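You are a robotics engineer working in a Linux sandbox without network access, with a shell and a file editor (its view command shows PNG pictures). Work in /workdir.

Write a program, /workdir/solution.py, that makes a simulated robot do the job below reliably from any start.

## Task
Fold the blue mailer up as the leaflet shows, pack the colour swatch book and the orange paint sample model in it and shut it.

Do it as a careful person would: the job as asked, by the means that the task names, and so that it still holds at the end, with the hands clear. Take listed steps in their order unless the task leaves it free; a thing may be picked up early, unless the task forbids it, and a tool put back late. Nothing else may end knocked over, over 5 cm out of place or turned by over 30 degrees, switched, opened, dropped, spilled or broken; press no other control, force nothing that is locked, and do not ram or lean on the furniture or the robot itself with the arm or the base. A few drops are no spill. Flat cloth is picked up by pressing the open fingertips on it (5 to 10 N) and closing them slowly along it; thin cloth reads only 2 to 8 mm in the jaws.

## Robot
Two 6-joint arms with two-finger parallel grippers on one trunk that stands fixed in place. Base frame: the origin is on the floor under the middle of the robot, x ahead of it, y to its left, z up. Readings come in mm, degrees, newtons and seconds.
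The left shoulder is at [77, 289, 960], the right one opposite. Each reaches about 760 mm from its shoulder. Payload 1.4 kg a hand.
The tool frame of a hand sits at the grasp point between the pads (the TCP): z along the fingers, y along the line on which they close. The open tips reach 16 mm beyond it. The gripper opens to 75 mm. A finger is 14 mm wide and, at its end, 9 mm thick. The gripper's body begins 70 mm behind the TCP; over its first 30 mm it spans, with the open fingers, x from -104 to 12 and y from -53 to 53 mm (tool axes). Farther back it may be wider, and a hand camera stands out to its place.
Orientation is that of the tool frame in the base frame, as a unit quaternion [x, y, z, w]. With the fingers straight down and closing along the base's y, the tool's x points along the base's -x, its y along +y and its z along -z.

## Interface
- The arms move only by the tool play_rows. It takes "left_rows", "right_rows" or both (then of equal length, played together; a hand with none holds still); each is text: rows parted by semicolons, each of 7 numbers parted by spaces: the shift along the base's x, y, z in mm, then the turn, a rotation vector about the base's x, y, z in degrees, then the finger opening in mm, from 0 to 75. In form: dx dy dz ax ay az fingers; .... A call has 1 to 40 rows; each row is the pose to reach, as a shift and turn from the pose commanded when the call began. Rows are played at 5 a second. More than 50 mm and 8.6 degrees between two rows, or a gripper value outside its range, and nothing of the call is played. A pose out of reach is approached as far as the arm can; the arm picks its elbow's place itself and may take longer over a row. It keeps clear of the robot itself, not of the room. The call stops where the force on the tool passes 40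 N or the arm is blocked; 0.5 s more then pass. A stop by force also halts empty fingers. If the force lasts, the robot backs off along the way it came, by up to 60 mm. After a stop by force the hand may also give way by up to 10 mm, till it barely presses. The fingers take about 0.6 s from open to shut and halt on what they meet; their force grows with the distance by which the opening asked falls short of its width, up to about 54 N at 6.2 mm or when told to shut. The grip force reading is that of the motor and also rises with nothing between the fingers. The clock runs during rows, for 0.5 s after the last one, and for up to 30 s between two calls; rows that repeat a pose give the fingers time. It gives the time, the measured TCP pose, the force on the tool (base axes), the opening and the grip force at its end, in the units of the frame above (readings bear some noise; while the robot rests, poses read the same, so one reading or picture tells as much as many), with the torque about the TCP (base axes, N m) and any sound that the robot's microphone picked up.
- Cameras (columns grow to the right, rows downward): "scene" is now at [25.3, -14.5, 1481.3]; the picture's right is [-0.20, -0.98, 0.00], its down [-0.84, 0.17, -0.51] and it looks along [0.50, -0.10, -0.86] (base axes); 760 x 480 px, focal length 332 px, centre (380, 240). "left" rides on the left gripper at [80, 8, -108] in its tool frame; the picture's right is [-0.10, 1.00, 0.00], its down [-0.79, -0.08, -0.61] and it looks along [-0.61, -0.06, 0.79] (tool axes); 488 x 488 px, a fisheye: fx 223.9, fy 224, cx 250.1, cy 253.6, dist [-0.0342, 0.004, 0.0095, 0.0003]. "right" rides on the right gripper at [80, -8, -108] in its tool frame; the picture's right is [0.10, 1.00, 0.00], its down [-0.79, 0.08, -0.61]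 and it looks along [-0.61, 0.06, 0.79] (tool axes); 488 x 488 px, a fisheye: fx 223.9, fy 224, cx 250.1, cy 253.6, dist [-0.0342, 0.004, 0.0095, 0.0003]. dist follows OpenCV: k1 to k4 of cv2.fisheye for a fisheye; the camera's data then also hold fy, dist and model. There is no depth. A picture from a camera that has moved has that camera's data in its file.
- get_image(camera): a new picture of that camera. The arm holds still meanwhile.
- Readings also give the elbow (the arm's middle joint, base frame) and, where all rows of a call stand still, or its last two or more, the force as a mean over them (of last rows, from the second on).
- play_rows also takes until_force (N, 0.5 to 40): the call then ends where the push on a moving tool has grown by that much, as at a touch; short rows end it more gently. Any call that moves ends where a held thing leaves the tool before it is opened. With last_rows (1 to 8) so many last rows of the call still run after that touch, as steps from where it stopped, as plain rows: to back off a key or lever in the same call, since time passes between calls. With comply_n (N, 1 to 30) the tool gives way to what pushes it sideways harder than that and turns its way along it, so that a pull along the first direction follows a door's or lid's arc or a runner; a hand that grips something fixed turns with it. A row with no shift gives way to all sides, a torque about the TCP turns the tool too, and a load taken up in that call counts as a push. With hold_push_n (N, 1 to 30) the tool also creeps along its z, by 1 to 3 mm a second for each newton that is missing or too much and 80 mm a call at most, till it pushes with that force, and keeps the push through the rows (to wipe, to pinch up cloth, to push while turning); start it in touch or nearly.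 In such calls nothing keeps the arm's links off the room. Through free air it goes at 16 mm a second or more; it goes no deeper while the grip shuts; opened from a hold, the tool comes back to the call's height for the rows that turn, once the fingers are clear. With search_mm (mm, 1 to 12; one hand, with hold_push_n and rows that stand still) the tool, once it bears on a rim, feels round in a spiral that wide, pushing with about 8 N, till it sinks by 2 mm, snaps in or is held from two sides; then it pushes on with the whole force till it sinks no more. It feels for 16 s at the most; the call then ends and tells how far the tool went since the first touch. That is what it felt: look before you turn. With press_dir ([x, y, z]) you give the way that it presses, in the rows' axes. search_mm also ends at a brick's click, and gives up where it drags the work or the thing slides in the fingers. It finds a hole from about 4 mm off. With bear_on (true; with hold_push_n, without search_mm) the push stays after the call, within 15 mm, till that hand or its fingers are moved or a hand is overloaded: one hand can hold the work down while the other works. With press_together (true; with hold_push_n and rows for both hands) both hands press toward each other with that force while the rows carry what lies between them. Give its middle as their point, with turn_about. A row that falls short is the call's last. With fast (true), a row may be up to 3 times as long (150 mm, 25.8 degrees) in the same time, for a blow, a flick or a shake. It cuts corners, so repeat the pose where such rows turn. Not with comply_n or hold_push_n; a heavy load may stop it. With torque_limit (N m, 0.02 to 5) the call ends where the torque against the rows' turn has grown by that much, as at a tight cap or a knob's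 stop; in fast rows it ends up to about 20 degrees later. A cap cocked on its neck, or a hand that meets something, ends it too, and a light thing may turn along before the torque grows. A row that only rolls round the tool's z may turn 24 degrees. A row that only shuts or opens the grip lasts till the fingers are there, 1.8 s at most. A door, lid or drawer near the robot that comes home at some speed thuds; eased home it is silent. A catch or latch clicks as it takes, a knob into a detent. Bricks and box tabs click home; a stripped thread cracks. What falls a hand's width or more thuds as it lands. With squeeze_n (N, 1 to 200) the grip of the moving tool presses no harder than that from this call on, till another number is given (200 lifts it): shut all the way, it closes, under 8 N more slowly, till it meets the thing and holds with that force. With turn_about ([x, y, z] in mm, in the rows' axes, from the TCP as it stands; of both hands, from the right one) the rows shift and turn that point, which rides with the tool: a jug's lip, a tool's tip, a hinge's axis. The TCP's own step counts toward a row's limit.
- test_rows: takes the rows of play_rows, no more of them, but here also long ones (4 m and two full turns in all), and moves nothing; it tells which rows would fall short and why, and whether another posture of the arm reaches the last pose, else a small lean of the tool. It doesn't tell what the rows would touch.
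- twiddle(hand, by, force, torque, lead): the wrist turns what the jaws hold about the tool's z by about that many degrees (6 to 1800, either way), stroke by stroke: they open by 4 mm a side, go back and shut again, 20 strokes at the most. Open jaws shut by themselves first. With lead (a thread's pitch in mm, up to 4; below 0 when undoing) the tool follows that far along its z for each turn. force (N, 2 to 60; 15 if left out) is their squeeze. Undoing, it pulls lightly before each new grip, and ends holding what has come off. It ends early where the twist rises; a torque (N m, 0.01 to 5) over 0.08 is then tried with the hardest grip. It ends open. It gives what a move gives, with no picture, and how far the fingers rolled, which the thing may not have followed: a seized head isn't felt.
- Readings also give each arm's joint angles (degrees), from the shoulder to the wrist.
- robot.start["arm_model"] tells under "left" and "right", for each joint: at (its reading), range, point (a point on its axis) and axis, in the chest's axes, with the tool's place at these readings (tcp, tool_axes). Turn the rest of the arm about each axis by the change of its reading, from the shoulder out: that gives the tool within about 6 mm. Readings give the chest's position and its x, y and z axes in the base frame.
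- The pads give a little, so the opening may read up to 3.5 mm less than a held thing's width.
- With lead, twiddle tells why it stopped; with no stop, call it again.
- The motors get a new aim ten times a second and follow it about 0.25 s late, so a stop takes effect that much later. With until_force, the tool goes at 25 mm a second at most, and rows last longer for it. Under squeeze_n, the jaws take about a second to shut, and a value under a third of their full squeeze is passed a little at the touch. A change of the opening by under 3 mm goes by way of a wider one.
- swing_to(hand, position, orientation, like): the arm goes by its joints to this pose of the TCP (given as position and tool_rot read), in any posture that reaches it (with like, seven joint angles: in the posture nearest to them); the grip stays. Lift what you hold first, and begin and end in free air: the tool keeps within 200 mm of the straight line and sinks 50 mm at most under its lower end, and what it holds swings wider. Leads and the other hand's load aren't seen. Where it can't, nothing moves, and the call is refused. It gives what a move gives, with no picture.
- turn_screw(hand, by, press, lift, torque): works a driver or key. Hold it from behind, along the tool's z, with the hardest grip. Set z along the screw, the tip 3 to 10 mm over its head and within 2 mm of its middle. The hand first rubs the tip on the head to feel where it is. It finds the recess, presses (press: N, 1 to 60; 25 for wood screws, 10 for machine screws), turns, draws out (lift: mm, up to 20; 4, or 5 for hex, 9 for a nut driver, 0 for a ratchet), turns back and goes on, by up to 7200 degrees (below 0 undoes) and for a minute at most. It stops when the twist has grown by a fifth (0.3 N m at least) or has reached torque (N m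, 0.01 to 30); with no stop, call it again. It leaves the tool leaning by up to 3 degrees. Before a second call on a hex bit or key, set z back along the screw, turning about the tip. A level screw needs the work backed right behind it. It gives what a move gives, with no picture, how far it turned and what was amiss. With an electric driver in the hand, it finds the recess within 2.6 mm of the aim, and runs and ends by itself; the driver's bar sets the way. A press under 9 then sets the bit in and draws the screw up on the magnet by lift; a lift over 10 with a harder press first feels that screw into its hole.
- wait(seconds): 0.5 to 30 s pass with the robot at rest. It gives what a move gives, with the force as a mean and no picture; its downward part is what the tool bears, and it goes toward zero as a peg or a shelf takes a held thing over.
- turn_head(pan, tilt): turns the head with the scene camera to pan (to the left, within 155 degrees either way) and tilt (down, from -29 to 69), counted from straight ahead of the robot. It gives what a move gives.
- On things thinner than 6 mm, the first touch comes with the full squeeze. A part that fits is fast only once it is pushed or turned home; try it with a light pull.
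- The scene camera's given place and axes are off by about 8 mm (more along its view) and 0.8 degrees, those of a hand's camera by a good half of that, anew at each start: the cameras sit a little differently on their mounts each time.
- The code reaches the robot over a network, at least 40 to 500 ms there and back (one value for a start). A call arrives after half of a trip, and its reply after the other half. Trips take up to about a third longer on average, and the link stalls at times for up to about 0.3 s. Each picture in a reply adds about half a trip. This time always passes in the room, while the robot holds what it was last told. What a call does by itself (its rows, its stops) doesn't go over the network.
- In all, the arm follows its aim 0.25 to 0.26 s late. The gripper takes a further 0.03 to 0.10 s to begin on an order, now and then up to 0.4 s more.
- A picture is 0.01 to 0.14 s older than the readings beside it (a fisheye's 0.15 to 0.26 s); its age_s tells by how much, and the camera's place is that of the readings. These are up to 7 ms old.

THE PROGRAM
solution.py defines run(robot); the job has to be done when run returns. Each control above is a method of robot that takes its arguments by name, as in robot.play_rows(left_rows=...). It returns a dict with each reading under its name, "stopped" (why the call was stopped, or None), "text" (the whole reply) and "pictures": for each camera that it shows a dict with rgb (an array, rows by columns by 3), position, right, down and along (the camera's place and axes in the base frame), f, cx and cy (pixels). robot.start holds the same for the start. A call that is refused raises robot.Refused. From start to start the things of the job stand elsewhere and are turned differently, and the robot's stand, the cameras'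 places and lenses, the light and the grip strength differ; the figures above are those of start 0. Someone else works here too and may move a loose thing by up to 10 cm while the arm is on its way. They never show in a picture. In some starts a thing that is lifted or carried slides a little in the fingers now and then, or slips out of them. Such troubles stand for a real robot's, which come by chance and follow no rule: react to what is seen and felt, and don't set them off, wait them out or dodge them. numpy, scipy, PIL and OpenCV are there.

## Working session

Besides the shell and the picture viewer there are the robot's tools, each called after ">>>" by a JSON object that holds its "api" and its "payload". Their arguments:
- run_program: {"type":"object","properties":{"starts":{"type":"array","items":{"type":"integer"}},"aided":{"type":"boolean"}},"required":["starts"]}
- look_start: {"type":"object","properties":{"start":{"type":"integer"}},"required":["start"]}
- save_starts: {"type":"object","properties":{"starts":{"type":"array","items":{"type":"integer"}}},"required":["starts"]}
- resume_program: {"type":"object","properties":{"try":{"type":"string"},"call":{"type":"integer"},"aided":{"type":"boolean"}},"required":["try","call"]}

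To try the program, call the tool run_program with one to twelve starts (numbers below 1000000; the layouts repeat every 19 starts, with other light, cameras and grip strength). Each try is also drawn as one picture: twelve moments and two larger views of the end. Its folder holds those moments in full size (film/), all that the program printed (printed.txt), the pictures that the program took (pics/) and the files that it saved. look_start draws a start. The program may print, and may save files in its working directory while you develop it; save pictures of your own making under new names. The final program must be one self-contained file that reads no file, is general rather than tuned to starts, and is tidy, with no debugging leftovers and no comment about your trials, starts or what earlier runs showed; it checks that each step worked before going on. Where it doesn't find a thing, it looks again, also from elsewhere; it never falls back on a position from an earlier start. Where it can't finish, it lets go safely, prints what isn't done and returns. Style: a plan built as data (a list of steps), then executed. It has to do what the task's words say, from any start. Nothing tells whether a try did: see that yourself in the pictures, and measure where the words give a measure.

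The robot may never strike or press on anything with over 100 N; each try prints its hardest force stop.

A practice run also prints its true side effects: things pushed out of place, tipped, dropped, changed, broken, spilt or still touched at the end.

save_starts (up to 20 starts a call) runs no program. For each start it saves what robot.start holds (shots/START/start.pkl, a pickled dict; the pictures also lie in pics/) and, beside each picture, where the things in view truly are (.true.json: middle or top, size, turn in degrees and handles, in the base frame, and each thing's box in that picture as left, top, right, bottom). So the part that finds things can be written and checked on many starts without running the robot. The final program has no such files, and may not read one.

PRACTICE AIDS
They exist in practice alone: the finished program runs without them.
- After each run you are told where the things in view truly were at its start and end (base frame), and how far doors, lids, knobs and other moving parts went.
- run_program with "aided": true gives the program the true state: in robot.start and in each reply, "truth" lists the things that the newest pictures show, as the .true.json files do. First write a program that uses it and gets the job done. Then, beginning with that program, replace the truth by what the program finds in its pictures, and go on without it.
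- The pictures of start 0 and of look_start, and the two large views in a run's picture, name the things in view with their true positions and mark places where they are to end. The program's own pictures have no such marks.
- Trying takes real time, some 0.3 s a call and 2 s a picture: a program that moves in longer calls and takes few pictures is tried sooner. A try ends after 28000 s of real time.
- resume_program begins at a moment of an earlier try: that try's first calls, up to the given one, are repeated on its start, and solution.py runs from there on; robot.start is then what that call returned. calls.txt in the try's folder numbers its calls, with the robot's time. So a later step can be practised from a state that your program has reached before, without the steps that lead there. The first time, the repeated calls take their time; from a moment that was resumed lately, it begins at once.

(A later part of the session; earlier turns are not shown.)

```bash
cd /workdir && cat geo.py && cat act.py
```

```text
import itertools
from typing import NamedTuple

import cv2
import numpy as np
from scipy.ndimage import map_coordinates
from scipy.optimize import least_squares
from scipy.spatial.transform import Rotation

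# ---------------------------------------------------------------- geometry (mm, degrees, newtons)

X, Y, Z = np.eye(3)
RAD = np.pi / 180


def vec(*values):
    return np.array(values, float)


def cos(degrees):
    return np.cos(degrees * RAD)


def sin(degrees):
    return np.sin(degrees * RAD)


def unit(v):
    return v / (np.linalg.norm(v, axis=-1, keepdims=True) + 1e-12)


def wrap(degrees):
    return (degrees + 180) % 360 - 180


def spin(rotation_vector):
    """The matrix of a rotation vector given in degrees."""
    return Rotation.from_rotvec(np.asarray(rotation_vector) * RAD).as_matrix()


def rotvec(matrix):
    return Rotation.from_matrix(matrix).as_rotvec() / RAD


def frame(axes, origin):
    matrix = np.eye(4)
    matrix[:3, :3], matrix[:3, 3] = axes, origin
    return matrix


def into(matrix, points):
    """Points of a frame, in the coordinates of its parent."""
    return np.asarray(points, float) @ matrix[:3, :3].T + matrix[:3, 3]


def out_of(matrix, points):
    return (points - matrix[:3, 3]) @ matrix[:3, :3]


def steps(start, end, *sizes):
    """Even steps from start (left out) to end."""
    return np.linspace(start, end, int(np.max(abs(end - start) / vec(*sizes))) + 2)[1:]


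def inside(points, polygon):
    a, b = polygon, np.roll(polygon, -1, 0)
    x, y = points[:, :1], points[:, 1:2]
    cut = a[:, 0] + (y - a[:, 1]) * (b[:, 0] - a[:, 0]) / (b[:, 1] - a[:, 1] + 1e-12)
    return (((a[:, 1] > y) != (b[:, 1] > y)) & (x < cut)).sum(1) % 2 == 1


def polygon_distance(points, polygon):
    """Distance of points in space from a polygon that lies in the plane z = 0."""
    edge, offset = np.roll(polygon, -1, 0) - polygon, points[:, None, :2] - polygon
    share = np.clip((offset * edge).sum(-1) / (edge * edge).sum(-1), 0, 1)
    beside = np.linalg.norm(offset - share[..., None] * edge, axis=-1).min(1)
    return np.hypot(np.where(inside(points, polygon), 0, beside), points[:, 2])


# ---------------------------------------------------------------- the arms
# A hand's pose is the point between its fingertips and its tool axes.

LEFT, RIGHT = HANDS = 'left', 'right'
SIGN = {LEFT: 1, RIGHT: -1}
OTHER = {LEFT: RIGHT, RIGHT: LEFT}
TIP = 16
DOWN = np.diag([-1., 1, -1])
WRIST = vec(-44, 0, -182.3)
UPPER_ARM, FOREARM, WRIST_LINK, ELBOW_BEND = 264, 252.24, 74, 13.77
JOINT_RANGE = vec([-148, 173], [-88, 118], [2, 175], [-88, 88], [2, 178], [-118, 118])
JOINT_STIFFNESS = vec(80, 80, 80, 10, 10, 10) * 1000 * RAD ** 2  # N mm per square degree
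STAND_FRONT, STAND_TOP = 155, 880


def arm_root(hand):
    return vec(60, 300 * SIGN[hand], 960)


def arm_links(hand, q):
    """Shoulder, elbow, forearm's end and wrist of an arm with the joint angles q."""
    heading = -SIGN[hand] * q[..., 0]
    out = np.stack([cos(heading), sin(heading), 0 * heading], -1)
    points = [arm_root(hand) + 20 * out]
    for length, pitch in ((UPPER_ARM, q[..., 1]), (FOREARM, q[..., 1] + q[..., 2] - ELBOW_BEND),
                          (WRIST_LINK, q[..., 1:4].sum(-1))):
        points.append(points[-1] + length * (sin(pitch)[..., None] * out + cos(pitch)[..., None] * Z))
    return points


def hand_pose(hand, q):
    s = SIGN[hand]
    axes = Rotation.from_euler('ZYX', [-s * q[0], q[1:4].sum() - 180, s * (q[4] - 90)], degrees=True).as_matrix()
    axes = axes @ spin(Z * s * q[5]) @ DOWN
    return arm_links(hand, q)[-1] - axes @ WRIST, axes


def solve_joints(hand, tip, axes):
    """Joint angles for poses, and the room (about in degrees) that they leave to the arm's limits."""
    s, wrist = SIGN[hand], tip + axes @ WRIST
    reach = wrist - arm_root(hand)
    heading = np.arctan2(reach[..., 1], reach[..., 0])
    c, n, m = np.cos(heading)[..., None], np.sin(heading)[..., None], axes @ DOWN
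    ahead, across = c * m[..., 0, :] + n * m[..., 1, :], c * m[..., 1, :] - n * m[..., 0, :]
    pitch = np.arctan2(ahead[..., 2], m[..., 2, 2]) + np.pi
    r = np.hypot(reach[..., 0], reach[..., 1]) - 20 - WRIST_LINK * np.sin(pitch)
    z = reach[..., 2] - WRIST_LINK * np.cos(pitch)
    stretch = (r * r + z * z - UPPER_ARM ** 2 - FOREARM ** 2) / (2 * UPPER_ARM * FOREARM)
    bend = np.arccos(np.clip(stretch, -1, 1))
    shoulder = np.arctan2(r, z) - np.arctan2(FOREARM * np.sin(bend), UPPER_ARM + FOREARM * np.cos(bend))
    elbow = bend + ELBOW_BEND * RAD
    q = np.stack([-s * heading, shoulder, elbow, pitch - shoulder - elbow,
                  np.pi / 2 - s * np.arcsin(np.clip(across[..., 2], -1, 1)),
                  s * np.arctan2(across[..., 0], across[..., 1])], -1) / RAD
    room = np.minimum(q - JOINT_RANGE[:, 0], JOINT_RANGE[:, 1] - q).min(-1)
    room = np.minimum(room, .7 * (q[..., 2] - 32) - 200 * np.maximum(stretch - 1, 0))
    for point, radius in ((wrist, 58), (arm_links(hand, q)[2], 58),
                          (tip + axes @ vec(80, 0, -136), 40), (tip + axes @ vec(-90, 0, -101), 55)):
        gap = np.hypot(np.maximum(point[..., 0] - STAND_FRONT, 0), np.maximum(point[..., 2] - STAND_TOP, 0))
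        room = np.minimum(room, (gap - radius) / 2.5)
    return q, room


def jacobian(hand, q, offset):
    """Shift of a point of the tool, and its turn, for a degree of each joint."""
    tip, axes = hand_pose(hand, q)
    moved = [hand_pose(hand, q + step) for step in .01 * np.eye(6)]
    return 100 * np.array([np.r_[t + a @ offset - tip - axes @ offset, rotvec(a @ axes.T)] for t, a in moved]).T


def lattice(spans, pitch):
    return vec(*itertools.product(*[np.linspace(a, b, int(np.ceil(abs(b - a) / pitch)) + 1) for a, b in spans]))


def finger_points(gap, pitch=4):
    """Points of both fingers, in the tool's axes from between the tips."""
    slices = []
    for side, back in itertools.product((1, -1), np.arange(0, 86, pitch)):
        thickness = np.interp(back, [0, 27, 58, 86], [2.5, 7.3, 20, 16])
        width = np.interp(back, [0, 56, 86], [6.6, 45, 60])
        slices.append(lattice([(-width, 6.9), (side * gap / 2, side * (gap / 2 + thickness)), (-back, -back)], pitch))
    return np.concatenate(slices)


def hand_points(gap):
    """A coarse hull of the fingers, the gripper's body, the wrist and the camera."""
    parts = [[(-104, 12), (-53, 53), (-86, -116)], [(-80, -8), (-36, 36), (-140, -220)],
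             [(30, 104), (-22, 22), (-116, -150)]]
    return np.concatenate([finger_points(gap, 14)] + [lattice(part, 28) for part in parts])


def tool_axes(along, closing):
    along = unit(along)
    closing = unit(closing - along * (along @ closing))
    return np.c_[np.cross(closing, along), closing, along]


def leaning(toward, tilt, closing=None):
    """Fingers down, the hand leaning toward an azimuth; closing is the azimuth of its y axis when upright."""
    closing = toward if closing is None else closing
    return spin(tilt * vec(-sin(toward), cos(toward), 0)) @ spin(Z * (closing - 90)) @ DOWN


class Way(NamedTuple):
    """A pose of a hand, as a rule in the mailer's frame."""
    at: np.ndarray
    axes: np.ndarray
    gap: float = 0    # the opening of the fingers
    press: float = 0  # the force with which it bears down
    pad: int = 0      # 0: `at` lies between the fingertips; +1 or -1: at the tip on that side of the tool's y

    def but(self, shift=(0, 0, 0), back=0, **changes):
        return self._replace(at=self.at + shift - back * self.axes[:, 2], **changes)

    @property
    def tip(self):
        return self.at - self.axes[:, 1] * self.pad * self.gap / 2

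    def on(self, side):
        """The pose, worked out for the mailer's left side, for either side."""
        flip = vec(SIGN[side], 1, 1)
        return self._replace(at=self.at * flip, axes=self.axes * flip[:, None] * vec(1, SIGN[side], 1),
                             pad=self.pad * SIGN[side])


# ---------------------------------------------------------------- the mailer
# Its frame lies in the middle of the base: x to the right, y toward the lid, z up from the card's middle plane.

CARD = 2.5


class Panel(NamedTuple):
    parent: str
    crease: np.ndarray   # a point of the crease, in the flat blank
    outward: np.ndarray  # the direction from the crease into the panel
    outline: np.ndarray


def mailer_panels():
    def both(*half):
        return np.r_[vec(*half), vec(*half)[::-1] * (-1, 1)]

    panels = {
        'base': Panel('', 0 * X, 0 * X, both((88.3, -51.5), (88.3, 51.5))),
        'front': Panel('base', -51.5 * Y, -Y, both((.1, -102), (7, -105), (10, -112.3), (85, -112.3), (85, -51.5))),
        'back': Panel('base', 51.5 * Y, Y, both((85, 51.5), (85, 112.4))),
        'lid': Panel('back', 112.4 * Y, Y, both((77, 112.4), (77, 212))),
        'flap': Panel('lid', 212 * Y, Y, both((72, 212), (72, 252), (67, 264), (55, 269)))}
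    ear = vec((85, 54), (127, 54), (131, 58), (131, 96), (105, 109), (85, 112))
    for side in HANDS:
        for name, parent, crease, outline in (
                ('front ear', 'front', 85, ear * (1, -1)),
                ('back ear', 'back', 85, ear),
                ('outer', 'base', 88.3, vec((88.3, -52), (149.4, -52), (149.4, 52), (88.3, 52))),
                ('top', side + ' outer', 149.4, vec((149.4, -49), (156.3, -48.5), (156.3, 48.5), (149.4, 49))),
                ('inner', side + ' top', 156.3, vec((156.3, -48.5), (213.5, -45.5), (213.5, -11), (216.5, -9),
                                                    (216.5, 9), (213.5, 11), (213.5, 45.5), (156.3, 48.5))),
                ('wing', 'lid', 77, vec((77, 113.5), (85, 114.5), (97, 120), (113, 135), (128, 160), (128, 189),
                                        (77, 208)))):
            s = -SIGN[side]
            panels[f'{side} {name}'] = Panel(parent, s * crease * X, s * X, outline * (s, 1))
    return panels


PANELS = mailer_panels()
CREASES = list(PANELS)[1:]


def panel_frames(angles):
    """For each panel, the frame that takes the flat blank to where that panel stands."""
    frames = {'base': np.eye(4)}
    for name in CREASES:
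        panel = PANELS[name]
        axes = spin(np.cross(panel.outward, Z) * angles.get(name, 0))
        frames[name] = frames[panel.parent] @ frame(axes, panel.crease - axes @ panel.crease)
    return frames


def card_distance(points, frames):
    return min(polygon_distance(out_of(matrix, points), PANELS[name].outline).min() for name, matrix in frames.items())


def touching(frames, name, point, axes):
    """The pose in which shut fingers just touch the outer face of a panel, their tip at a point of the blank."""
    matrix = frames[name]
    tip = into(matrix, vec(*point, 0))
    fingers = out_of(matrix, SHUT_FINGERS @ axes.T + tip)
    depth = fingers[inside(fingers, PANELS[name].outline), 2].max(initial=2)
    return Way(tip - matrix[:3, 2] * (depth + CARD / 2), axes)


SHUT_FINGERS = finger_points(0)


class Hinge:
    """Poses of a hand that points at a crease, with its fingers closing across the card."""

    def __init__(self, name, along, slant=0, flip=1, angles=None):
        panel = PANELS[name]
        parent = panel_frames(angles or {})[panel.parent]
        line = np.abs(np.cross(panel.outward, Z))
        self.name, self.slant, self.flip = name, slant, flip
        self.origin = into(parent, panel.crease + along * line)
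        self.out, self.up, self.line = (parent[:3, :3] @ v for v in (panel.outward, Z, line))
        self.width = np.sort((panel.outline - panel.crease[:2]) @ panel.outward[:2])[-4 if 'inner' in name else -1]
        self.width += {'lid': 57, 'back': 157}.get(name, 0)  # these are held across the panels beyond them
        self.corner = 6.7 * abs(sin(slant))  # how far the corner of a slanted fingertip leads its middle

    def depth(self, radius):
        """How far fingers that pinch at this radius have to draw back to be free of the panel."""
        depth = (self.width - radius) / cos(self.slant)
        return min(depth, 46 / sin(abs(self.slant))) if self.name in ('lid', 'back') else depth

    def way(self, out, up, angle, gap, press=0, pad=0):
        """pad +1 places the finger on the side of the panel's inner face, -1 the other one."""
        radial, normal = cos(angle) * self.out + sin(angle) * self.up, cos(angle) * self.up - sin(angle) * self.out
        axes = tool_axes(-cos(self.slant) * radial - sin(self.slant) * self.line, self.flip * normal)
        return Way(self.origin + out * self.out + up * self.up, axes, gap, press, self.flip * pad)

    def grip(self, angle, radius, gap=0, press=0):
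        return self.way(radius * cos(angle), radius * sin(angle), angle, gap, press)
from eye import *

# ---------------------------------------------------------------- moving the robot

TABLE = 740
ROW_SHIFT, ROW_TURN = 44, 8.2


class Trouble(Exception):
    """A step went otherwise than it should."""


class Aim(NamedTuple):
    """A commanded pose in the base frame."""
    tip: np.ndarray
    axes: np.ndarray
    gap: float

    @property
    def tcp(self):
        return self.tip - TIP * self.axes[:, 2]


def between(start, ends, shift, turn):
    """Rows that lead through the aims in steps of at most so many millimetres and degrees."""
    rows = []
    for end in ends:
        swing = rotvec(end.axes @ start.axes.T)
        count = int(max(np.linalg.norm(end.tip - start.tip) / shift, np.linalg.norm(swing) / turn)) + 1
        rows += [Aim(start.tip + share * (end.tip - start.tip), spin(share * swing) @ start.axes,
                     start.gap + share * (end.gap - start.gap)) for share in np.arange(1, count + 1) / count]
        start = end
    return rows


class Rig:
    """The robot, moved by poses in the mailer's frame."""

    def __init__(self, robot):
        self.robot, self.reading, self.belief = robot, robot.start, Belief(TABLE)
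        self.aims = {hand: self.read(hand) for hand in HANDS}
        self.lag = {hand: np.zeros(6) for hand in HANDS}
        self.holder = self.held_way = self.held_error = None  # the hand that the mailer goes with, and its pose on it
        self.mount_fits = {hand: [] for hand in HANDS}
        for hand in HANDS:
            view, aim = View(hand, robot.start['pictures'][hand]), self.aims[hand]
            self.belief.nominal[hand] = self.belief.mount[hand] = np.linalg.inv(frame(aim.axes, aim.tip)) @ view.given

    def call(self, control, **arguments):
        try:
            reply = getattr(self.robot, control)(**arguments)
        except self.robot.Refused as refusal:
            raise Trouble(f'{control} was refused: {refusal}') from refusal
        if 'left_position' in reply:
            self.reading = reply
        return reply

    def wait(self, seconds):
        self.call('wait', seconds=seconds)

    def read(self, hand):
        axes = Rotation.from_quat(self.reading[hand + '_tool_rot']).as_matrix()
        return Aim(self.reading[hand + '_position'] + TIP * axes[:, 2], axes, min(max(self.opening(hand), 0), 75))

    def opening(self, hand):
        return self.reading[hand + '_opening']

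    def joints(self, hand, aim=None):
        return solve_joints(hand, *(aim or self.read(hand))[:2])[0]

    def true_frame(self, hand):
        tip, axes = hand_pose(hand, self.joints(hand) + self.belief.offsets(hand))
        return frame(axes, tip)

    def where(self, hand):
        """The pose that a hand has, in the mailer's frame."""
        local = np.linalg.inv(self.belief.pose) @ self.true_frame(hand)
        return Way(local[:3, 3], local[:3, :3], self.aims[hand].gap)

    def view(self, camera):
        view = View(camera, self.call('get_image', camera=camera)['pictures'][camera])
        if camera in HANDS and len(self.mount_fits[camera]) < 4 and self.opening(camera) > 35:
            change, share = find_mount(view, self.belief.nominal[camera], self.opening(camera))
            if share > .85:
                self.mount_fits[camera].append(change)
                self.belief.mount[camera] = nudged(self.belief.nominal[camera], np.mean(self.mount_fits[camera], 0))
        return view

    def command(self, hand, way, pose=None):
        """The joint angles to command for a pose, given that the joints read wrong and give under a load."""
        pose = self.belief.pose if pose is None else pose
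        q, room = solve_joints(hand, into(pose, way.tip), pose[:3, :3] @ way.axes)
        if room < -4:
            raise Trouble(f'a pose is out of the {hand} arm\'s reach')
        if way.press:
            q = q - way.press * jacobian(hand, q, Y * way.pad * way.gap / 2)[2] / JOINT_STIFFNESS
        return q - self.belief.offsets(hand)

    def aim(self, hand, way, pose=None):
        return Aim(*hand_pose(hand, self.command(hand, way, pose)), way.gap)

    def play(self, hand, aims, shift=36, turn=ROW_TURN, **options):
        rows = between(self.aims[hand], aims, shift, turn)
        while rows:
            start, batch = self.aims[hand], rows[:40]
            text = ';'.join(' '.join(f'{v:.2f}' for v in (*(row.tcp - start.tcp), *rotvec(row.axes @ start.axes.T),
                                                          np.clip(row.gap, 0, 75))) for row in batch)
            reply = self.call('play_rows', **{hand + '_rows': text}, **options)
            cut = reply['stopped'] or next((f'{key}: {reply[key]}' for key in reply if 'out of reach' in key), None)
            self.aims[hand], rows = batch[-1], rows[40:]
            if cut:
                done = min(int(cut.split('row ')[1].split()[0]), len(batch)) - 1
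                self.aims[hand] = self.read(hand)._replace(gap=batch[done].gap)
                if 'left the tool' not in cut:
                    raise Trouble(cut)
                rows = between(self.aims[hand], batch[done:] + rows, ROW_SHIFT, ROW_TURN)

    def go(self, hand, *ways, steady=False, **pace):
        """Goes through poses. With steady, it keeps making up for what the joints gave way when last eased."""
        self.lag[hand] = self.lag[hand] * steady
        self.play(hand, [Aim(*hand_pose(hand, self.command(hand, way) + self.lag[hand]), way.gap) for way in ways], **pace)

    def ease(self, hand, *ways, keep=.85):
        """Goes pose by pose, each time making up for what the soft joints gave way at the last one."""
        for way in ways:
            self.track()
            lag = keep * (self.joints(hand, self.aims[hand]) - self.joints(hand))
            self.lag[hand] = lag * min(1, 9 / max(abs(lag).max(), 1e-6))
            self.go(hand, way, steady=True, shift=14, turn=6)

    def relax(self, hand):
        """Takes the strain out of an arm where it stands."""
        self.play(hand, [self.read(hand)._replace(gap=self.aims[hand].gap)] * 2)

    def held_place(self):
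        """Where the mailer is, going by the holding hand alone."""
        held = self.true_frame(self.holder)
        turn = held[:3, :3] @ self.held_way.axes.T
        yaw = np.arctan2(turn[1, 0] - turn[0, 1], turn[0, 0] + turn[1, 1]) / RAD
        return vec(*(held[:3, 3] - spin(Z * yaw) @ self.held_way.tip)[:2], yaw)

    def track(self):
        """Lets the believed mailer go along with the hand that holds it."""
        if self.holder:
            place = self.held_place()
            self.belief.mean[Belief.PLACE] = place + spin(Z * place[2]) @ self.held_error

    def anchor(self):
        if self.holder:
            place = self.held_place()
            error = self.belief.place - place
            self.held_error = spin(-Z * place[2]) @ vec(*error[:2], wrap(error[2]))

    def clearance(self, hand, path, gap, frames):
        """The least room between a hand on a path of joint angles and the card, the table and the other hand."""
        hull, other = hand_points(gap), self.true_frame(OTHER[hand])
        poses = [hand_pose(hand, q + self.belief.offsets(hand)) for q in path]
        points = np.concatenate([hull @ axes.T + tip for tip, axes in poses])
        others = into(other, vec((0, 0, 0), (-30, 0, -60), (-44, 0, -120), (-44, 0, -180), (70, 0, -130)))
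        return min(card_distance(points, frames), points[:, 2].min() - TABLE - 25,
                   np.linalg.norm(points[:, None] - others, axis=2).min() - 70)

    def travel(self, hand, way, pose=None):
        """Goes through free air by the joints, rising on the way as far as it takes to clear the mailer."""
        start, end, frames = self.joints(hand, self.aims[hand]), self.command(hand, way, pose), self.belief.frames()
        gap, count, routes = max(way.gap, self.aims[hand].gap), int(abs(end - start).max() / 9) + 2, []
        enough = min(20, self.clearance(hand, [start, end], gap, frames) - 4)
        for rise, inward in itertools.product((0, 50, 110, 180, 250), (0, 60, 140)):
            def raised(q, share):
                tip, axes = hand_pose(hand, q)
                return solve_joints(hand, tip + share * (rise * Z + inward * unit((arm_root(hand) - tip) * (1, 1, 0))), axes)

            shares = np.linspace(0, 1, int(np.hypot(rise, inward) / 35) + 2)[1:-1]
            path, room = zip(*[raised(start, share) for share in shares],
                             *[raised(start + share * (end - start), 1) for share in np.linspace(0, 1, count + 1)],
                             *[raised(end, share) for share in shares[::-1]])
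            if min(room) > min(2, room[0] - 1 if rise + inward == 0 else 2) - 4:
                routes.append((self.clearance(hand, path, gap, frames), path))
                if routes[-1][0] > enough:
                    break
        if not routes:
            raise Trouble(f'the {hand} arm has no way there')
        path = [*max(routes, key=lambda route: route[0])[1], end]
        gaps = np.linspace(self.aims[hand].gap, way.gap, len(path))
        self.play(hand, [Aim(*hand_pose(hand, q), g) for q, g in zip(path, gaps)], shift=ROW_SHIFT)

    def park(self, hand):
        tip = vec(270, 400 * SIGN[hand], 930)
        self.travel(hand, Way(tip, spin(Z * 25 * SIGN[hand]) @ DOWN, self.aims[hand].gap), np.eye(4))

    def touch_down(self, hand, way):
        """Sets both fingertips on the card, and learns from that how high they truly are."""
        way = way._replace(at=way.tip, pad=0)
        self.ease(hand, way.but(5 * Z))
        self.go(hand, way, *[way.but(press=8)] * 3, steady=True, shift=6)
        q, rows, misses = self.joints(hand) + self.belief.offsets(hand), np.zeros((2, len(self.belief.mean))), []
        tip, axes = hand_pose(hand, q)
        for row, pad in zip(rows, (1, -1)):
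            offset = Y * pad * way.gap / 2
            row[Belief.JOINTS[hand]] = row[Belief.POSTURE[hand]] = jacobian(hand, q, offset)[2]
            row[Belief.HEIGHT] = -1
            misses.append(into(self.belief.pose, way.tip + way.axes @ offset)[2] - (tip + axes @ offset)[2])
        self.belief.observe(rows, np.clip(misses, -5, 5), .6)
        return misses
```

```bash
cd /workdir && cat ways.py
```

```text
from act import *

# ---------------------------------------------------------------- hand poses of the folds
# Poses at one side of the mailer are worked out for its left side; Way.on mirrors them.

SCOOP = 47  # a finger at this angle slides in under a raised edge
HOLD = 13   # the force with which the holding hand keeps the mailer on the table
# Creases spring back to about 0.6 of the angle that they were held at, so they are bent well beyond square.
FRONT_FOLD, BACK_RAISE, BACK_FOLD, EAR_FOLD, WING_FOLD = 148, 116, 152, 150, 155
WALL_LOW = 70  # walls that lean out this far lift their ears clear of the rising side
WALL_GRIP, LID_GRIP, BACK_GRIP = 25, 87, 148  # how far from the crease the fingertips hold


def straddle(hinge, inside, lean, gap, press=0):
    """One fingertip on the card inside a crease, the other one beyond the panel's edge."""
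    return hinge.way(-inside, CARD / 2 + hinge.corner, 90 + lean, gap, press, pad=1)


def handle_ways(hinge):
    return [straddle(hinge, 9, -2, 75), straddle(hinge, 9, -2, 75).but(55 * Z), straddle(hinge, 5, 38, 56),
            hinge.way(hinge.width + 12, 4, SCOOP, 40, pad=-1), hinge.way(hinge.width + 14, 30, SCOOP, 40, pad=-1),
            hinge.grip(SCOOP, hinge.width - 20)]


def hinges(name, hand, along, slants, angles=None):
    """Ways to hold a panel toward the hand's own side, leaning to that side."""
    return [Hinge(name, -along * SIGN[hand], -slant * SIGN[hand], flip, angles) for slant in slants for flip in (1, -1)]


def lid_hinges(name, hand, angles=None):
    """Ways to pinch the lid over the flap's corner, clear of the wing."""
    return [Hinge(name, -36 * SIGN[hand], -slant * SIGN[hand], -SIGN[hand], angles) for slant in (32, 42)]


def hold_ways(hinge):
    return [hinge.grip(angle, WALL_GRIP) for angle in (60, 90)] + [hinge.grip(80, WALL_GRIP).but(back=62)]


def presser(hinge, press=0):
    """Shut fingers that reach over the front wall and keep the base down."""
    return hinge.way(-38, CARD / 2 + hinge.corner, 70, 0, press).but(-.5 * hinge.origin[0] * X)


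def under_flap(toward, angle):
    """A finger that raises the back wall, the lid and the flap as one, by the flap's edge."""
    point = (-48, np.interp(angle, [0, 90], [232, 214]))
    way = touching(panel_frames({'back': angle}), 'flap', point, leaning(toward, 50))
    return way.but(max(9 - way.at[2], 0) * Z)


def behind_ear(end, wall, angle):
    axes = leaning(190 if end == 'front' else np.interp(angle, [30, 130], [182, 215]), 48)
    name = f'left {end} ear'
    way = touching(panel_frames({end: wall, name: angle}), name, (-123, -73.5 if end == 'front' else 69), axes)
    return way.but(max(7 - way.at[2], 0) * Z)


def at_side(x, z, tilt, gap=0, forward=1, pad=0):
    return Way(vec(x, -10, z), spin(24 * forward * X) @ leaning(180, tilt), gap, 0, pad)


def under_side(angle):
    """A finger that raises the side's three panels as one."""
    return at_side(-88.3 - 100 * cos(angle) - 4 * sin(angle), 100 * sin(angle) - 4 * cos(angle),
                   np.interp(angle, [30, 90], [48, 20]), forward=np.interp(angle, [30, 80], [0, 1]))


def rolling(angle):
    """One finger rolls the inner wall over, while the other one stays outside the outer wall."""
    x, z = -85 + 42 * sin(angle) - 2 * cos(angle), 61 + 42 * cos(angle) + 2 * sin(angle)
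    outer = np.interp(angle, [125, 160], [-99, -91])
    return at_side(x, z, np.interp(angle, [0, 90], [20, 0]), 0 if angle < 40 else x - outer, pad=-1)


def on_wall(closing, z, press=0):
    return Way(vec(-85, -4, z), spin(22 * X) @ leaning(180, 0, closing), 0, press)


def side_ways(side):
    ways = [behind_ear(end, wall, angle) for end, wall in (('front', 88), ('back', 78)) for angle in (-15, 60, EAR_FOLD)]
    ways += [at_side(-235, 10, 48, forward=0), under_side(60), under_side(90), *map(rolling, (45, 90, 178)), at_side(-85, 90, 0)]
    return [way.on(side) for way in ways]


def behind_wing(angles, angle):
    axes = leaning(np.interp(angle, [20, 155], [182, 240]), 52)
    return touching(panel_frames({**angles, 'left wing': angle}), 'left wing', (-118, 172), axes)


def on_lid(back, lid, radius=45, across=35):
    return touching(panel_frames({'back': back, 'lid': lid}), 'lid', (-across, 112.4 + radius), leaning(185, 40))


def on_flap(back, lid, flap, radius=40, across=3):
    frames = panel_frames({'back': back, 'lid': lid, 'flap': flap})
    return touching(frames, 'flap', (-across, 212 + radius), leaning(240, 45))


def backstop(option, press=0):
    """Shut fingers that stand on the table, with the flat of one of them behind the top of the back wall."""
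    slant, flip = option
    axes = leaning(180, slant, 90 * flip)
    middle = axes @ vec(-19, 0, -58 / cos(slant))
    return Way(vec(-middle[0], 75, 6.7 * sin(slant) - CARD / 2), axes, 0, press)


def item_grip(option, at, yaw, gap=0):
    """Fingers across a thing that lies along the azimuth yaw."""
    slant, flip = option
    return Way(at + 6.7 * abs(sin(slant)) * Z, leaning(yaw, slant, yaw + 90 * flip), gap)


def place_frame(place, height=TABLE + CARD / 2):
    return frame(spin(Z * place[2]), vec(*place[:2], height))


def reach_room(hand, places, ways):
    """For each place of the mailer, the least room that the poses leave to the arm's limits."""
    turns = Rotation.from_euler('z', places[:, 2:], degrees=True).as_matrix()[:, None]
    tips = (turns @ vec(*[way.tip for way in ways])[..., None])[..., 0]
    tips += np.c_[places[:, :2], np.full(len(places), TABLE)][:, None]
    return solve_joints(hand, tips, turns @ vec(*[way.axes for way in ways]))[1].min(1)


class Need(NamedTuple):
    """Poses that a hand has to reach, in one of several ways."""
    hand: str
    ways: object
    options: list = (None,)

    def rooms(self, places):
        return np.array([reach_room(self.hand, places, self.ways(option)) for option in self.options])

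    def best(self, place):
        return self.options[self.rooms(place[None]).argmax()]


def front_need(hand):
    return Need(hand, lambda hinge: handle_ways(hinge) + [hinge.grip(90, 40)], hinges('front', hand, 55, (-30, -15, 0, 15, 30)))


def hold_need(hand):
    return Need(hand, hold_ways, hinges('front', hand, 55, (20, 32)))


def back_needs(hand):
    def pusher(toward):
        ways = [under_flap(toward, angle) for angle in (0, 45, 90, BACK_RAISE)]
        return [way.on(OTHER[hand]) for way in (*ways, ways[0].but(-50 * X + 30 * Z))]

    return [hold_need(hand)._replace(ways=lambda hinge: hold_ways(hinge) + [hinge.grip(45, WALL_GRIP).but(100 * Z)]),
            Need(hand, lambda hinge: [presser(hinge), presser(hinge).but(70 * Z)], hinges('front', hand, 55, (0,))),
            Need(OTHER[hand], pusher, (160, 175, 190))]


def side_needs(side):
    return [hold_need(OTHER[side]), Need(side, lambda _: side_ways(side)),
            Need(side, lambda closing: [on_wall(closing, z).on(side) for z in (64, 100)], (90, -90))]


def wing_needs(side, angles, tilt=0):
    hand = OTHER[side]
    return [Need(hand, lambda hinge: [hinge.grip(0, LID_GRIP).but(back=back) for back in (0, hinge.depth(LID_GRIP) + 24)] +
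                 [hinge.grip(tilt, LID_GRIP)], lid_hinges('lid', hand, angles)),
            Need(side, lambda _: [behind_wing(angles, angle).but(out * X).on(side)
                                  for angle, out in ((-20, -45), (-20, 0), (60, 0), (WING_FOLD, 0))])]


def tuck_needs(hand):
    """The hand tucks the flap in, while the other one holds the lid down or stands behind the mailer."""
    other = OTHER[hand]
    return [Need(other, lambda option: [backstop(option).but(back=back).on(other) for back in (0, 90)],
                 list(itertools.product((10, 20, 30), (1, -1)))),
            Need(other, lambda _: [on_lid(88, lid).on(other) for lid in (25, 88)]),
            Need(hand, lambda _: [way.on(hand) for way in (on_flap(88, 88, 0), on_flap(88, 82, 75), on_flap(88, 52, 40),
                                                           on_flap(88, 60, 112), on_lid(88, 60, 80, 0), on_lid(88, 90, 80, 0))])]
```

```bash
cd /workdir && sed -n 1,250p job.py
```

```text
from ways import *

# ---------------------------------------------------------------- the job

ITEMS = {'book': vec(115, 36, 16), 'model': vec(100, 42, 19)}
PLACES = vec(*itertools.product(range(290, 530, 15), range(-60, 390, 15), range(-180, 180, 10)))


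class Job(Rig):
    def __init__(self, robot):
        super().__init__(robot)
        self.hinge = self.radius = self.angle = self.rise = None
        self.done = set()

    def look(self, camera):
        self.track()
        share = self.belief.fit(self.view(camera))
        self.anchor()
        return share

    def note(self, tag, hand=None):
        pass

    def expect(self, name, angle, spread):
        self.belief.assume(Belief.CREASE[name], angle, spread)

    def crease(self, name):
        return self.belief.angles[name]

    def back_off(self):
        """Lets go and takes both hands away."""
        holder, self.holder = self.holder, None
        for hand in sorted(HANDS, key=lambda hand: hand == holder):
            here = self.where(hand)
            if here.at[2] < 170 or hand == holder:
                gap = 30 if hand == holder else min(75, self.opening(hand) + 14 * (self.opening(hand) > 1))
                self.go(hand, here, here.but(gap=gap), here.but(gap=gap), here.but(15 * Z, 70, gap=gap))
            self.park(hand)
        self.belief.doubt(Belief.PLACE, vec(10, 10, 5))

    # ------------------------------------------------------------ choosing where to work

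    def station(self, needs, angles=None):
        """The free place at which the hands best reach what they have to."""
        here = self.belief.place
        places = np.r_[here[None], self.free_places(PLACES, angles or self.belief.angles)]
        if self.holder:
            needs = [Need(self.holder, lambda _: [self.held_way, self.held_way.but(10 * Z)]), *needs]
        room = np.full(len(places), 99.)
        for need in needs:
            room = np.minimum(room, need.rooms(places).max(0))
            keep = room > min(room.max() - 40, -10)
            places, room = places[keep], room[keep]
        effort = np.hypot(*(places[:, :2] - here[:2]).T) / 50 + abs(wrap(places[:, 2] - here[2])) / 20
        best = (np.minimum(room, 17) - effort - (effort > 0)).argmax()
        self.note('station %s %.0f from %s' % (places[best], room[best], here))
        return places[best]

    # ------------------------------------------------------------ holding the mailer by a panel

    def lift_edge(self, hand, hinge, touch):
        """Breaks the crease of a flat panel, so that its edge stays a little off the table."""
        def pose(lean, gap, press=0):
            return straddle(hinge, 8, lean, gap, press)

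        start = pose(-2, 75)
        self.travel(hand, start.but(55 * Z))
        self.look(hand)
        self.go(hand, start.but(22 * Z))
        self.ease(hand, start.but(12 * Z))
        for _ in range(3 * touch):
            misses = self.touch_down(hand, start)
            self.note('touch %s' % np.round(misses, 1), hand)
            self.go(hand, start.but(9 * Z), steady=True)
            if np.abs(misses).max() < 4:
                break
        self.ease(hand, start.but(6 * Z), start.but(3 * Z))
        self.go(hand, start.but(press=2), *[pose(-self.V['lean'], 75, 20)] * 2, steady=True, shift=10)

        def squeezing(lean, width):
            way = pose(lean, width, 20)
            return way._replace(at=way.tip, pad=0, gap=0)

        self.go(hand, *[squeezing(-self.V['lean'], hinge.width + 8)] * 3, steady=True, squeeze_n=self.V['squeeze'])
        width = self.opening(hand)
        self.note('squeezed %.1f' % self.reading[hand + '_finger_force'], hand)
        if width > hinge.width - 4:
            self.go(hand, *[squeezing(lean, width) for lean in (*steps(-3, 40, 6), *[40] * 6)], steady=True)
            self.note('lift %.1f' % self.reading[hand + '_finger_force'], hand)
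            self.go(hand, pose(40, 75, 8), pose(25, 75, 4), pose(13, 75), pose(0, 75).but(45 * Z), turn=5, squeeze_n=200)
            self.expect(hinge.name, 20, 8)
        else:
            self.go(hand, squeezing(0, width).but(press=0), squeezing(0, width).but(20 * Z, press=0), start.but(45 * Z), squeeze_n=200)
        self.belief.doubt(Belief.PLACE, vec(6, 6, 3))

    def scoop(self, hand, hinge):
        """Pinches a panel whose edge is a little off the table."""
        self.travel(hand, hinge.way(hinge.width + 14, 30, SCOOP, 40, pad=-1))
        self.look(hand)
        rest = min(self.crease(hinge.name), SCOOP)
        over = np.clip((hinge.width * sin(rest) - 4 - hinge.corner) / sin(SCOOP) + hinge.corner, 6, 24)

        def lower_finger(angle, gap=None):
            gap = over * np.tan((SCOOP - angle) * RAD) + CARD if gap is None else gap
            return hinge.way(hinge.width * cos(angle) - over * cos(SCOOP), hinge.width * sin(angle) - over * sin(SCOOP) - 1,
                             SCOOP, gap, pad=-1)

        start = lower_finger(rest, 40)
        self.go(hand, start.but(26 * hinge.out + 12 * Z))
        self.ease(hand, start.but(24 * hinge.out + 4 * Z), start.but(14 * hinge.out + Z), start)
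        self.note('scoop %.0f' % over, hand)
        self.go(hand, lower_finger(rest, lower_finger(rest).gap + 8), *map(lower_finger, np.linspace(rest, SCOOP, 5)),
                *[lower_finger(SCOOP, 0)] * 3, steady=True, shift=15)
        self.grasped(hand, hinge, SCOOP, hinge.width - over)

    def pinch(self, hand, hinge, radius, least=-90):
        """Pinches a panel that stands up."""
        depth = hinge.depth(radius)
        self.travel(hand, hinge.grip(max(self.crease(hinge.name), least), radius, 44).but(back=depth + 26))
        self.look(hand)
        angle = max(self.crease(hinge.name), least)
        self.go(hand, hinge.grip(angle, radius, 40).but(back=depth + 10), hinge.grip(angle, radius, 30),
                *[hinge.grip(angle, radius)] * 3)
        self.grasped(hand, hinge, angle, radius)

    def take(self, hand, hinge):
        """Pinches a panel next to the table, flat or raised."""
        for attempt in range(4):
            if self.crease(hinge.name) > 42:
                return self.pinch(hand, hinge, hinge.width - 36, SCOOP)
            if self.crease(hinge.name) > (17 if attempt < 2 else 11):
                return self.scoop(hand, hinge)
            self.lift_edge(hand, hinge, self.crease(hinge.name) < 4)
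            self.look(hand)
        raise Trouble(f'the {hinge.name} panel stays flat')

    def grasped(self, hand, hinge, angle, radius):
        self.note('pinch', hand)
        if self.opening(hand) < .8:
            raise Trouble(f'the {hand} hand missed the {hinge.name} panel')
        self.holder, self.hinge, self.radius, self.angle, self.rise = hand, hinge, radius, angle, 0
        self.held_way = hinge.grip(angle, radius)
        self.anchor()
        self.held_error *= (*hinge.line[:2], 0)  # the pinch draws the card into line with the fingers

    def hold_front(self, need):
        """Has the front wall held deep by a hand, in a way that suits what is to come."""
        if self.holder == need.hand and self.hinge.name == 'front' and self.radius <= WALL_GRIP + 1 and \
                need._replace(options=[self.hinge]).rooms(self.belief.place[None]).max() > 6:
            return
        if self.holder:
            hand = self.let_go()
            if hand != need.hand:
                self.park(hand)
        self.pinch(need.hand, need.best(self.belief.place), WALL_GRIP, SCOOP)

    def bend(self, angle, press=0, rise=0):
        """Turns the held panel about its crease."""
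        way = self.hinge.grip(angle, self.radius)
        course = steps(vec(self.angle, self.rise), vec(angle, rise), 6, 20)
        self.go(self.holder, *[self.hinge.grip(a, self.radius, 0, min(press, 4)).but(up * Z) for a, up in course],
                *[way.but(rise * Z, press=press)] * 2)
        self.angle, self.rise, self.held_way = angle, rise, way
        self.expect(self.hinge.name, angle, 3)

    def carry(self, place, height=4):
        self.track()
        start, route = self.held_place(), place - self.belief.place
        route[2] = wrap(route[2])
        if abs(route).max() < 4:
            return
        poses = [place_frame(start + share * route, self.belief.mean[Belief.HEIGHT])
                 for share in np.linspace(0, 1, int(max(np.hypot(*route[:2]) / 20, abs(route[2]) / 6)) + 2)]
        self.play(self.holder, [self.aim(self.holder, self.held_way.but(height * Z), pose) for pose in poses] +
                  [self.aim(self.holder, self.held_way, poses[-1])] * 2)
        self.track()
        self.belief.doubt(Belief.PLACE, vec(4, 4, 2))

    def let_go(self, angle=None):
        hand, hinge, radius, angle = self.holder, self.hinge, self.radius, angle or self.angle
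        self.bend(angle)
        self.track()
        self.holder = None
        self.go(hand, *[hinge.grip(angle, radius, gap) for gap in (8, 22, 30, 30)],
                hinge.grip(angle, radius, 30).but(back=hinge.depth(radius) + 24))
        self.expect(hinge.name, angle, 8)
        self.belief.doubt(Belief.PLACE, vec(3, 3, 1.5))
        return hand

    def settle(self, needs, angles=None):
        """Brings the mailer to where these needs are met; the first one is that of the hand on the front wall."""
        if not self.holder:
            hand = max(HANDS, key=lambda h: hold_need(h).rooms(self.belief.place[None]).max() + 8 * (h == needs[0].hand))
            self.hold_front(hold_need(hand))
        self.bring(needs, angles)
        self.hold_front(needs[0])
        self.bring([needs[0]._replace(options=[self.hinge]), *needs[1:]], angles)

    def room(self, needs):
        return min(need.rooms(self.belief.place[None]).max() for need in needs)

    def bring(self, needs, angles=None, enough=10):
        """Carries the mailer to a better place, unless the hands reach well enough where it is."""
        if self.room(needs) < enough:
            if not self.holder:
                self.hold_front(max(map(hold_need, HANDS), key=lambda need: self.room([need])))
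            self.carry(self.station(needs, angles))

    # ------------------------------------------------------------ the folds

    def fold_front(self):
        hand = max(HANDS, key=lambda h: front_need(h).rooms(self.belief.place[None]).max())
        self.take(hand, front_need(hand).best(self.belief.place))
        self.bend(85)
        self.carry(self.station([Need(hand, lambda _: [self.hinge.grip(a, self.radius) for a in (70, 110, FRONT_FOLD)])]))
        self.bend(FRONT_FOLD, 1)
        self.wait(8)
        self.note('over', hand)
        self.bend(80)

    def fold_back(self, hand=LEFT):
        """Raises the back wall with one hand, while the other one keeps the base down."""
        def pose(angle):
            return under_flap(toward, angle).on(side)

        side, needs = OTHER[hand], back_needs(hand)
        self.settle(needs)
        hinge, toward = (need.best(self.belief.place) for need in needs[1:])
        outward = -SIGN[side] * X
        self.travel(side, pose(0).but(65 * outward + 35 * Z))
        self.look(side)
        self.bend(45, rise=100)
        self.go(side, pose(0).but(50 * outward + 12 * Z), pose(0).but(8 * Z))
        self.ease(side, pose(0))
        self.let_go(WALL_LOW)
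        self.travel(hand, presser(hinge).but(65 * Z))
        self.go(hand, presser(hinge).but(20 * Z))
        self.go(hand, presser(hinge, 4), presser(hinge, HOLD), presser(hinge, HOLD), shift=12)
        self.note('press', hand)
        self.ease(side, *map(pose, steps(10, BACK_RAISE, 12)))
        self.wait(3)
        self.note('back held', side)
        self.go(side, *map(pose, steps(BACK_RAISE, 45, 10)), pose(45).but(70 * outward))
        self.go(hand, presser(hinge, 3), presser(hinge).but(65 * Z))
        self.expect('back', 60, 8)
        self.belief.doubt(Belief.PLACE, vec(5, 5, 3))
        self.look(side)

    def set_back(self):
        """Bends the back wall far over, so that it stays up."""
```

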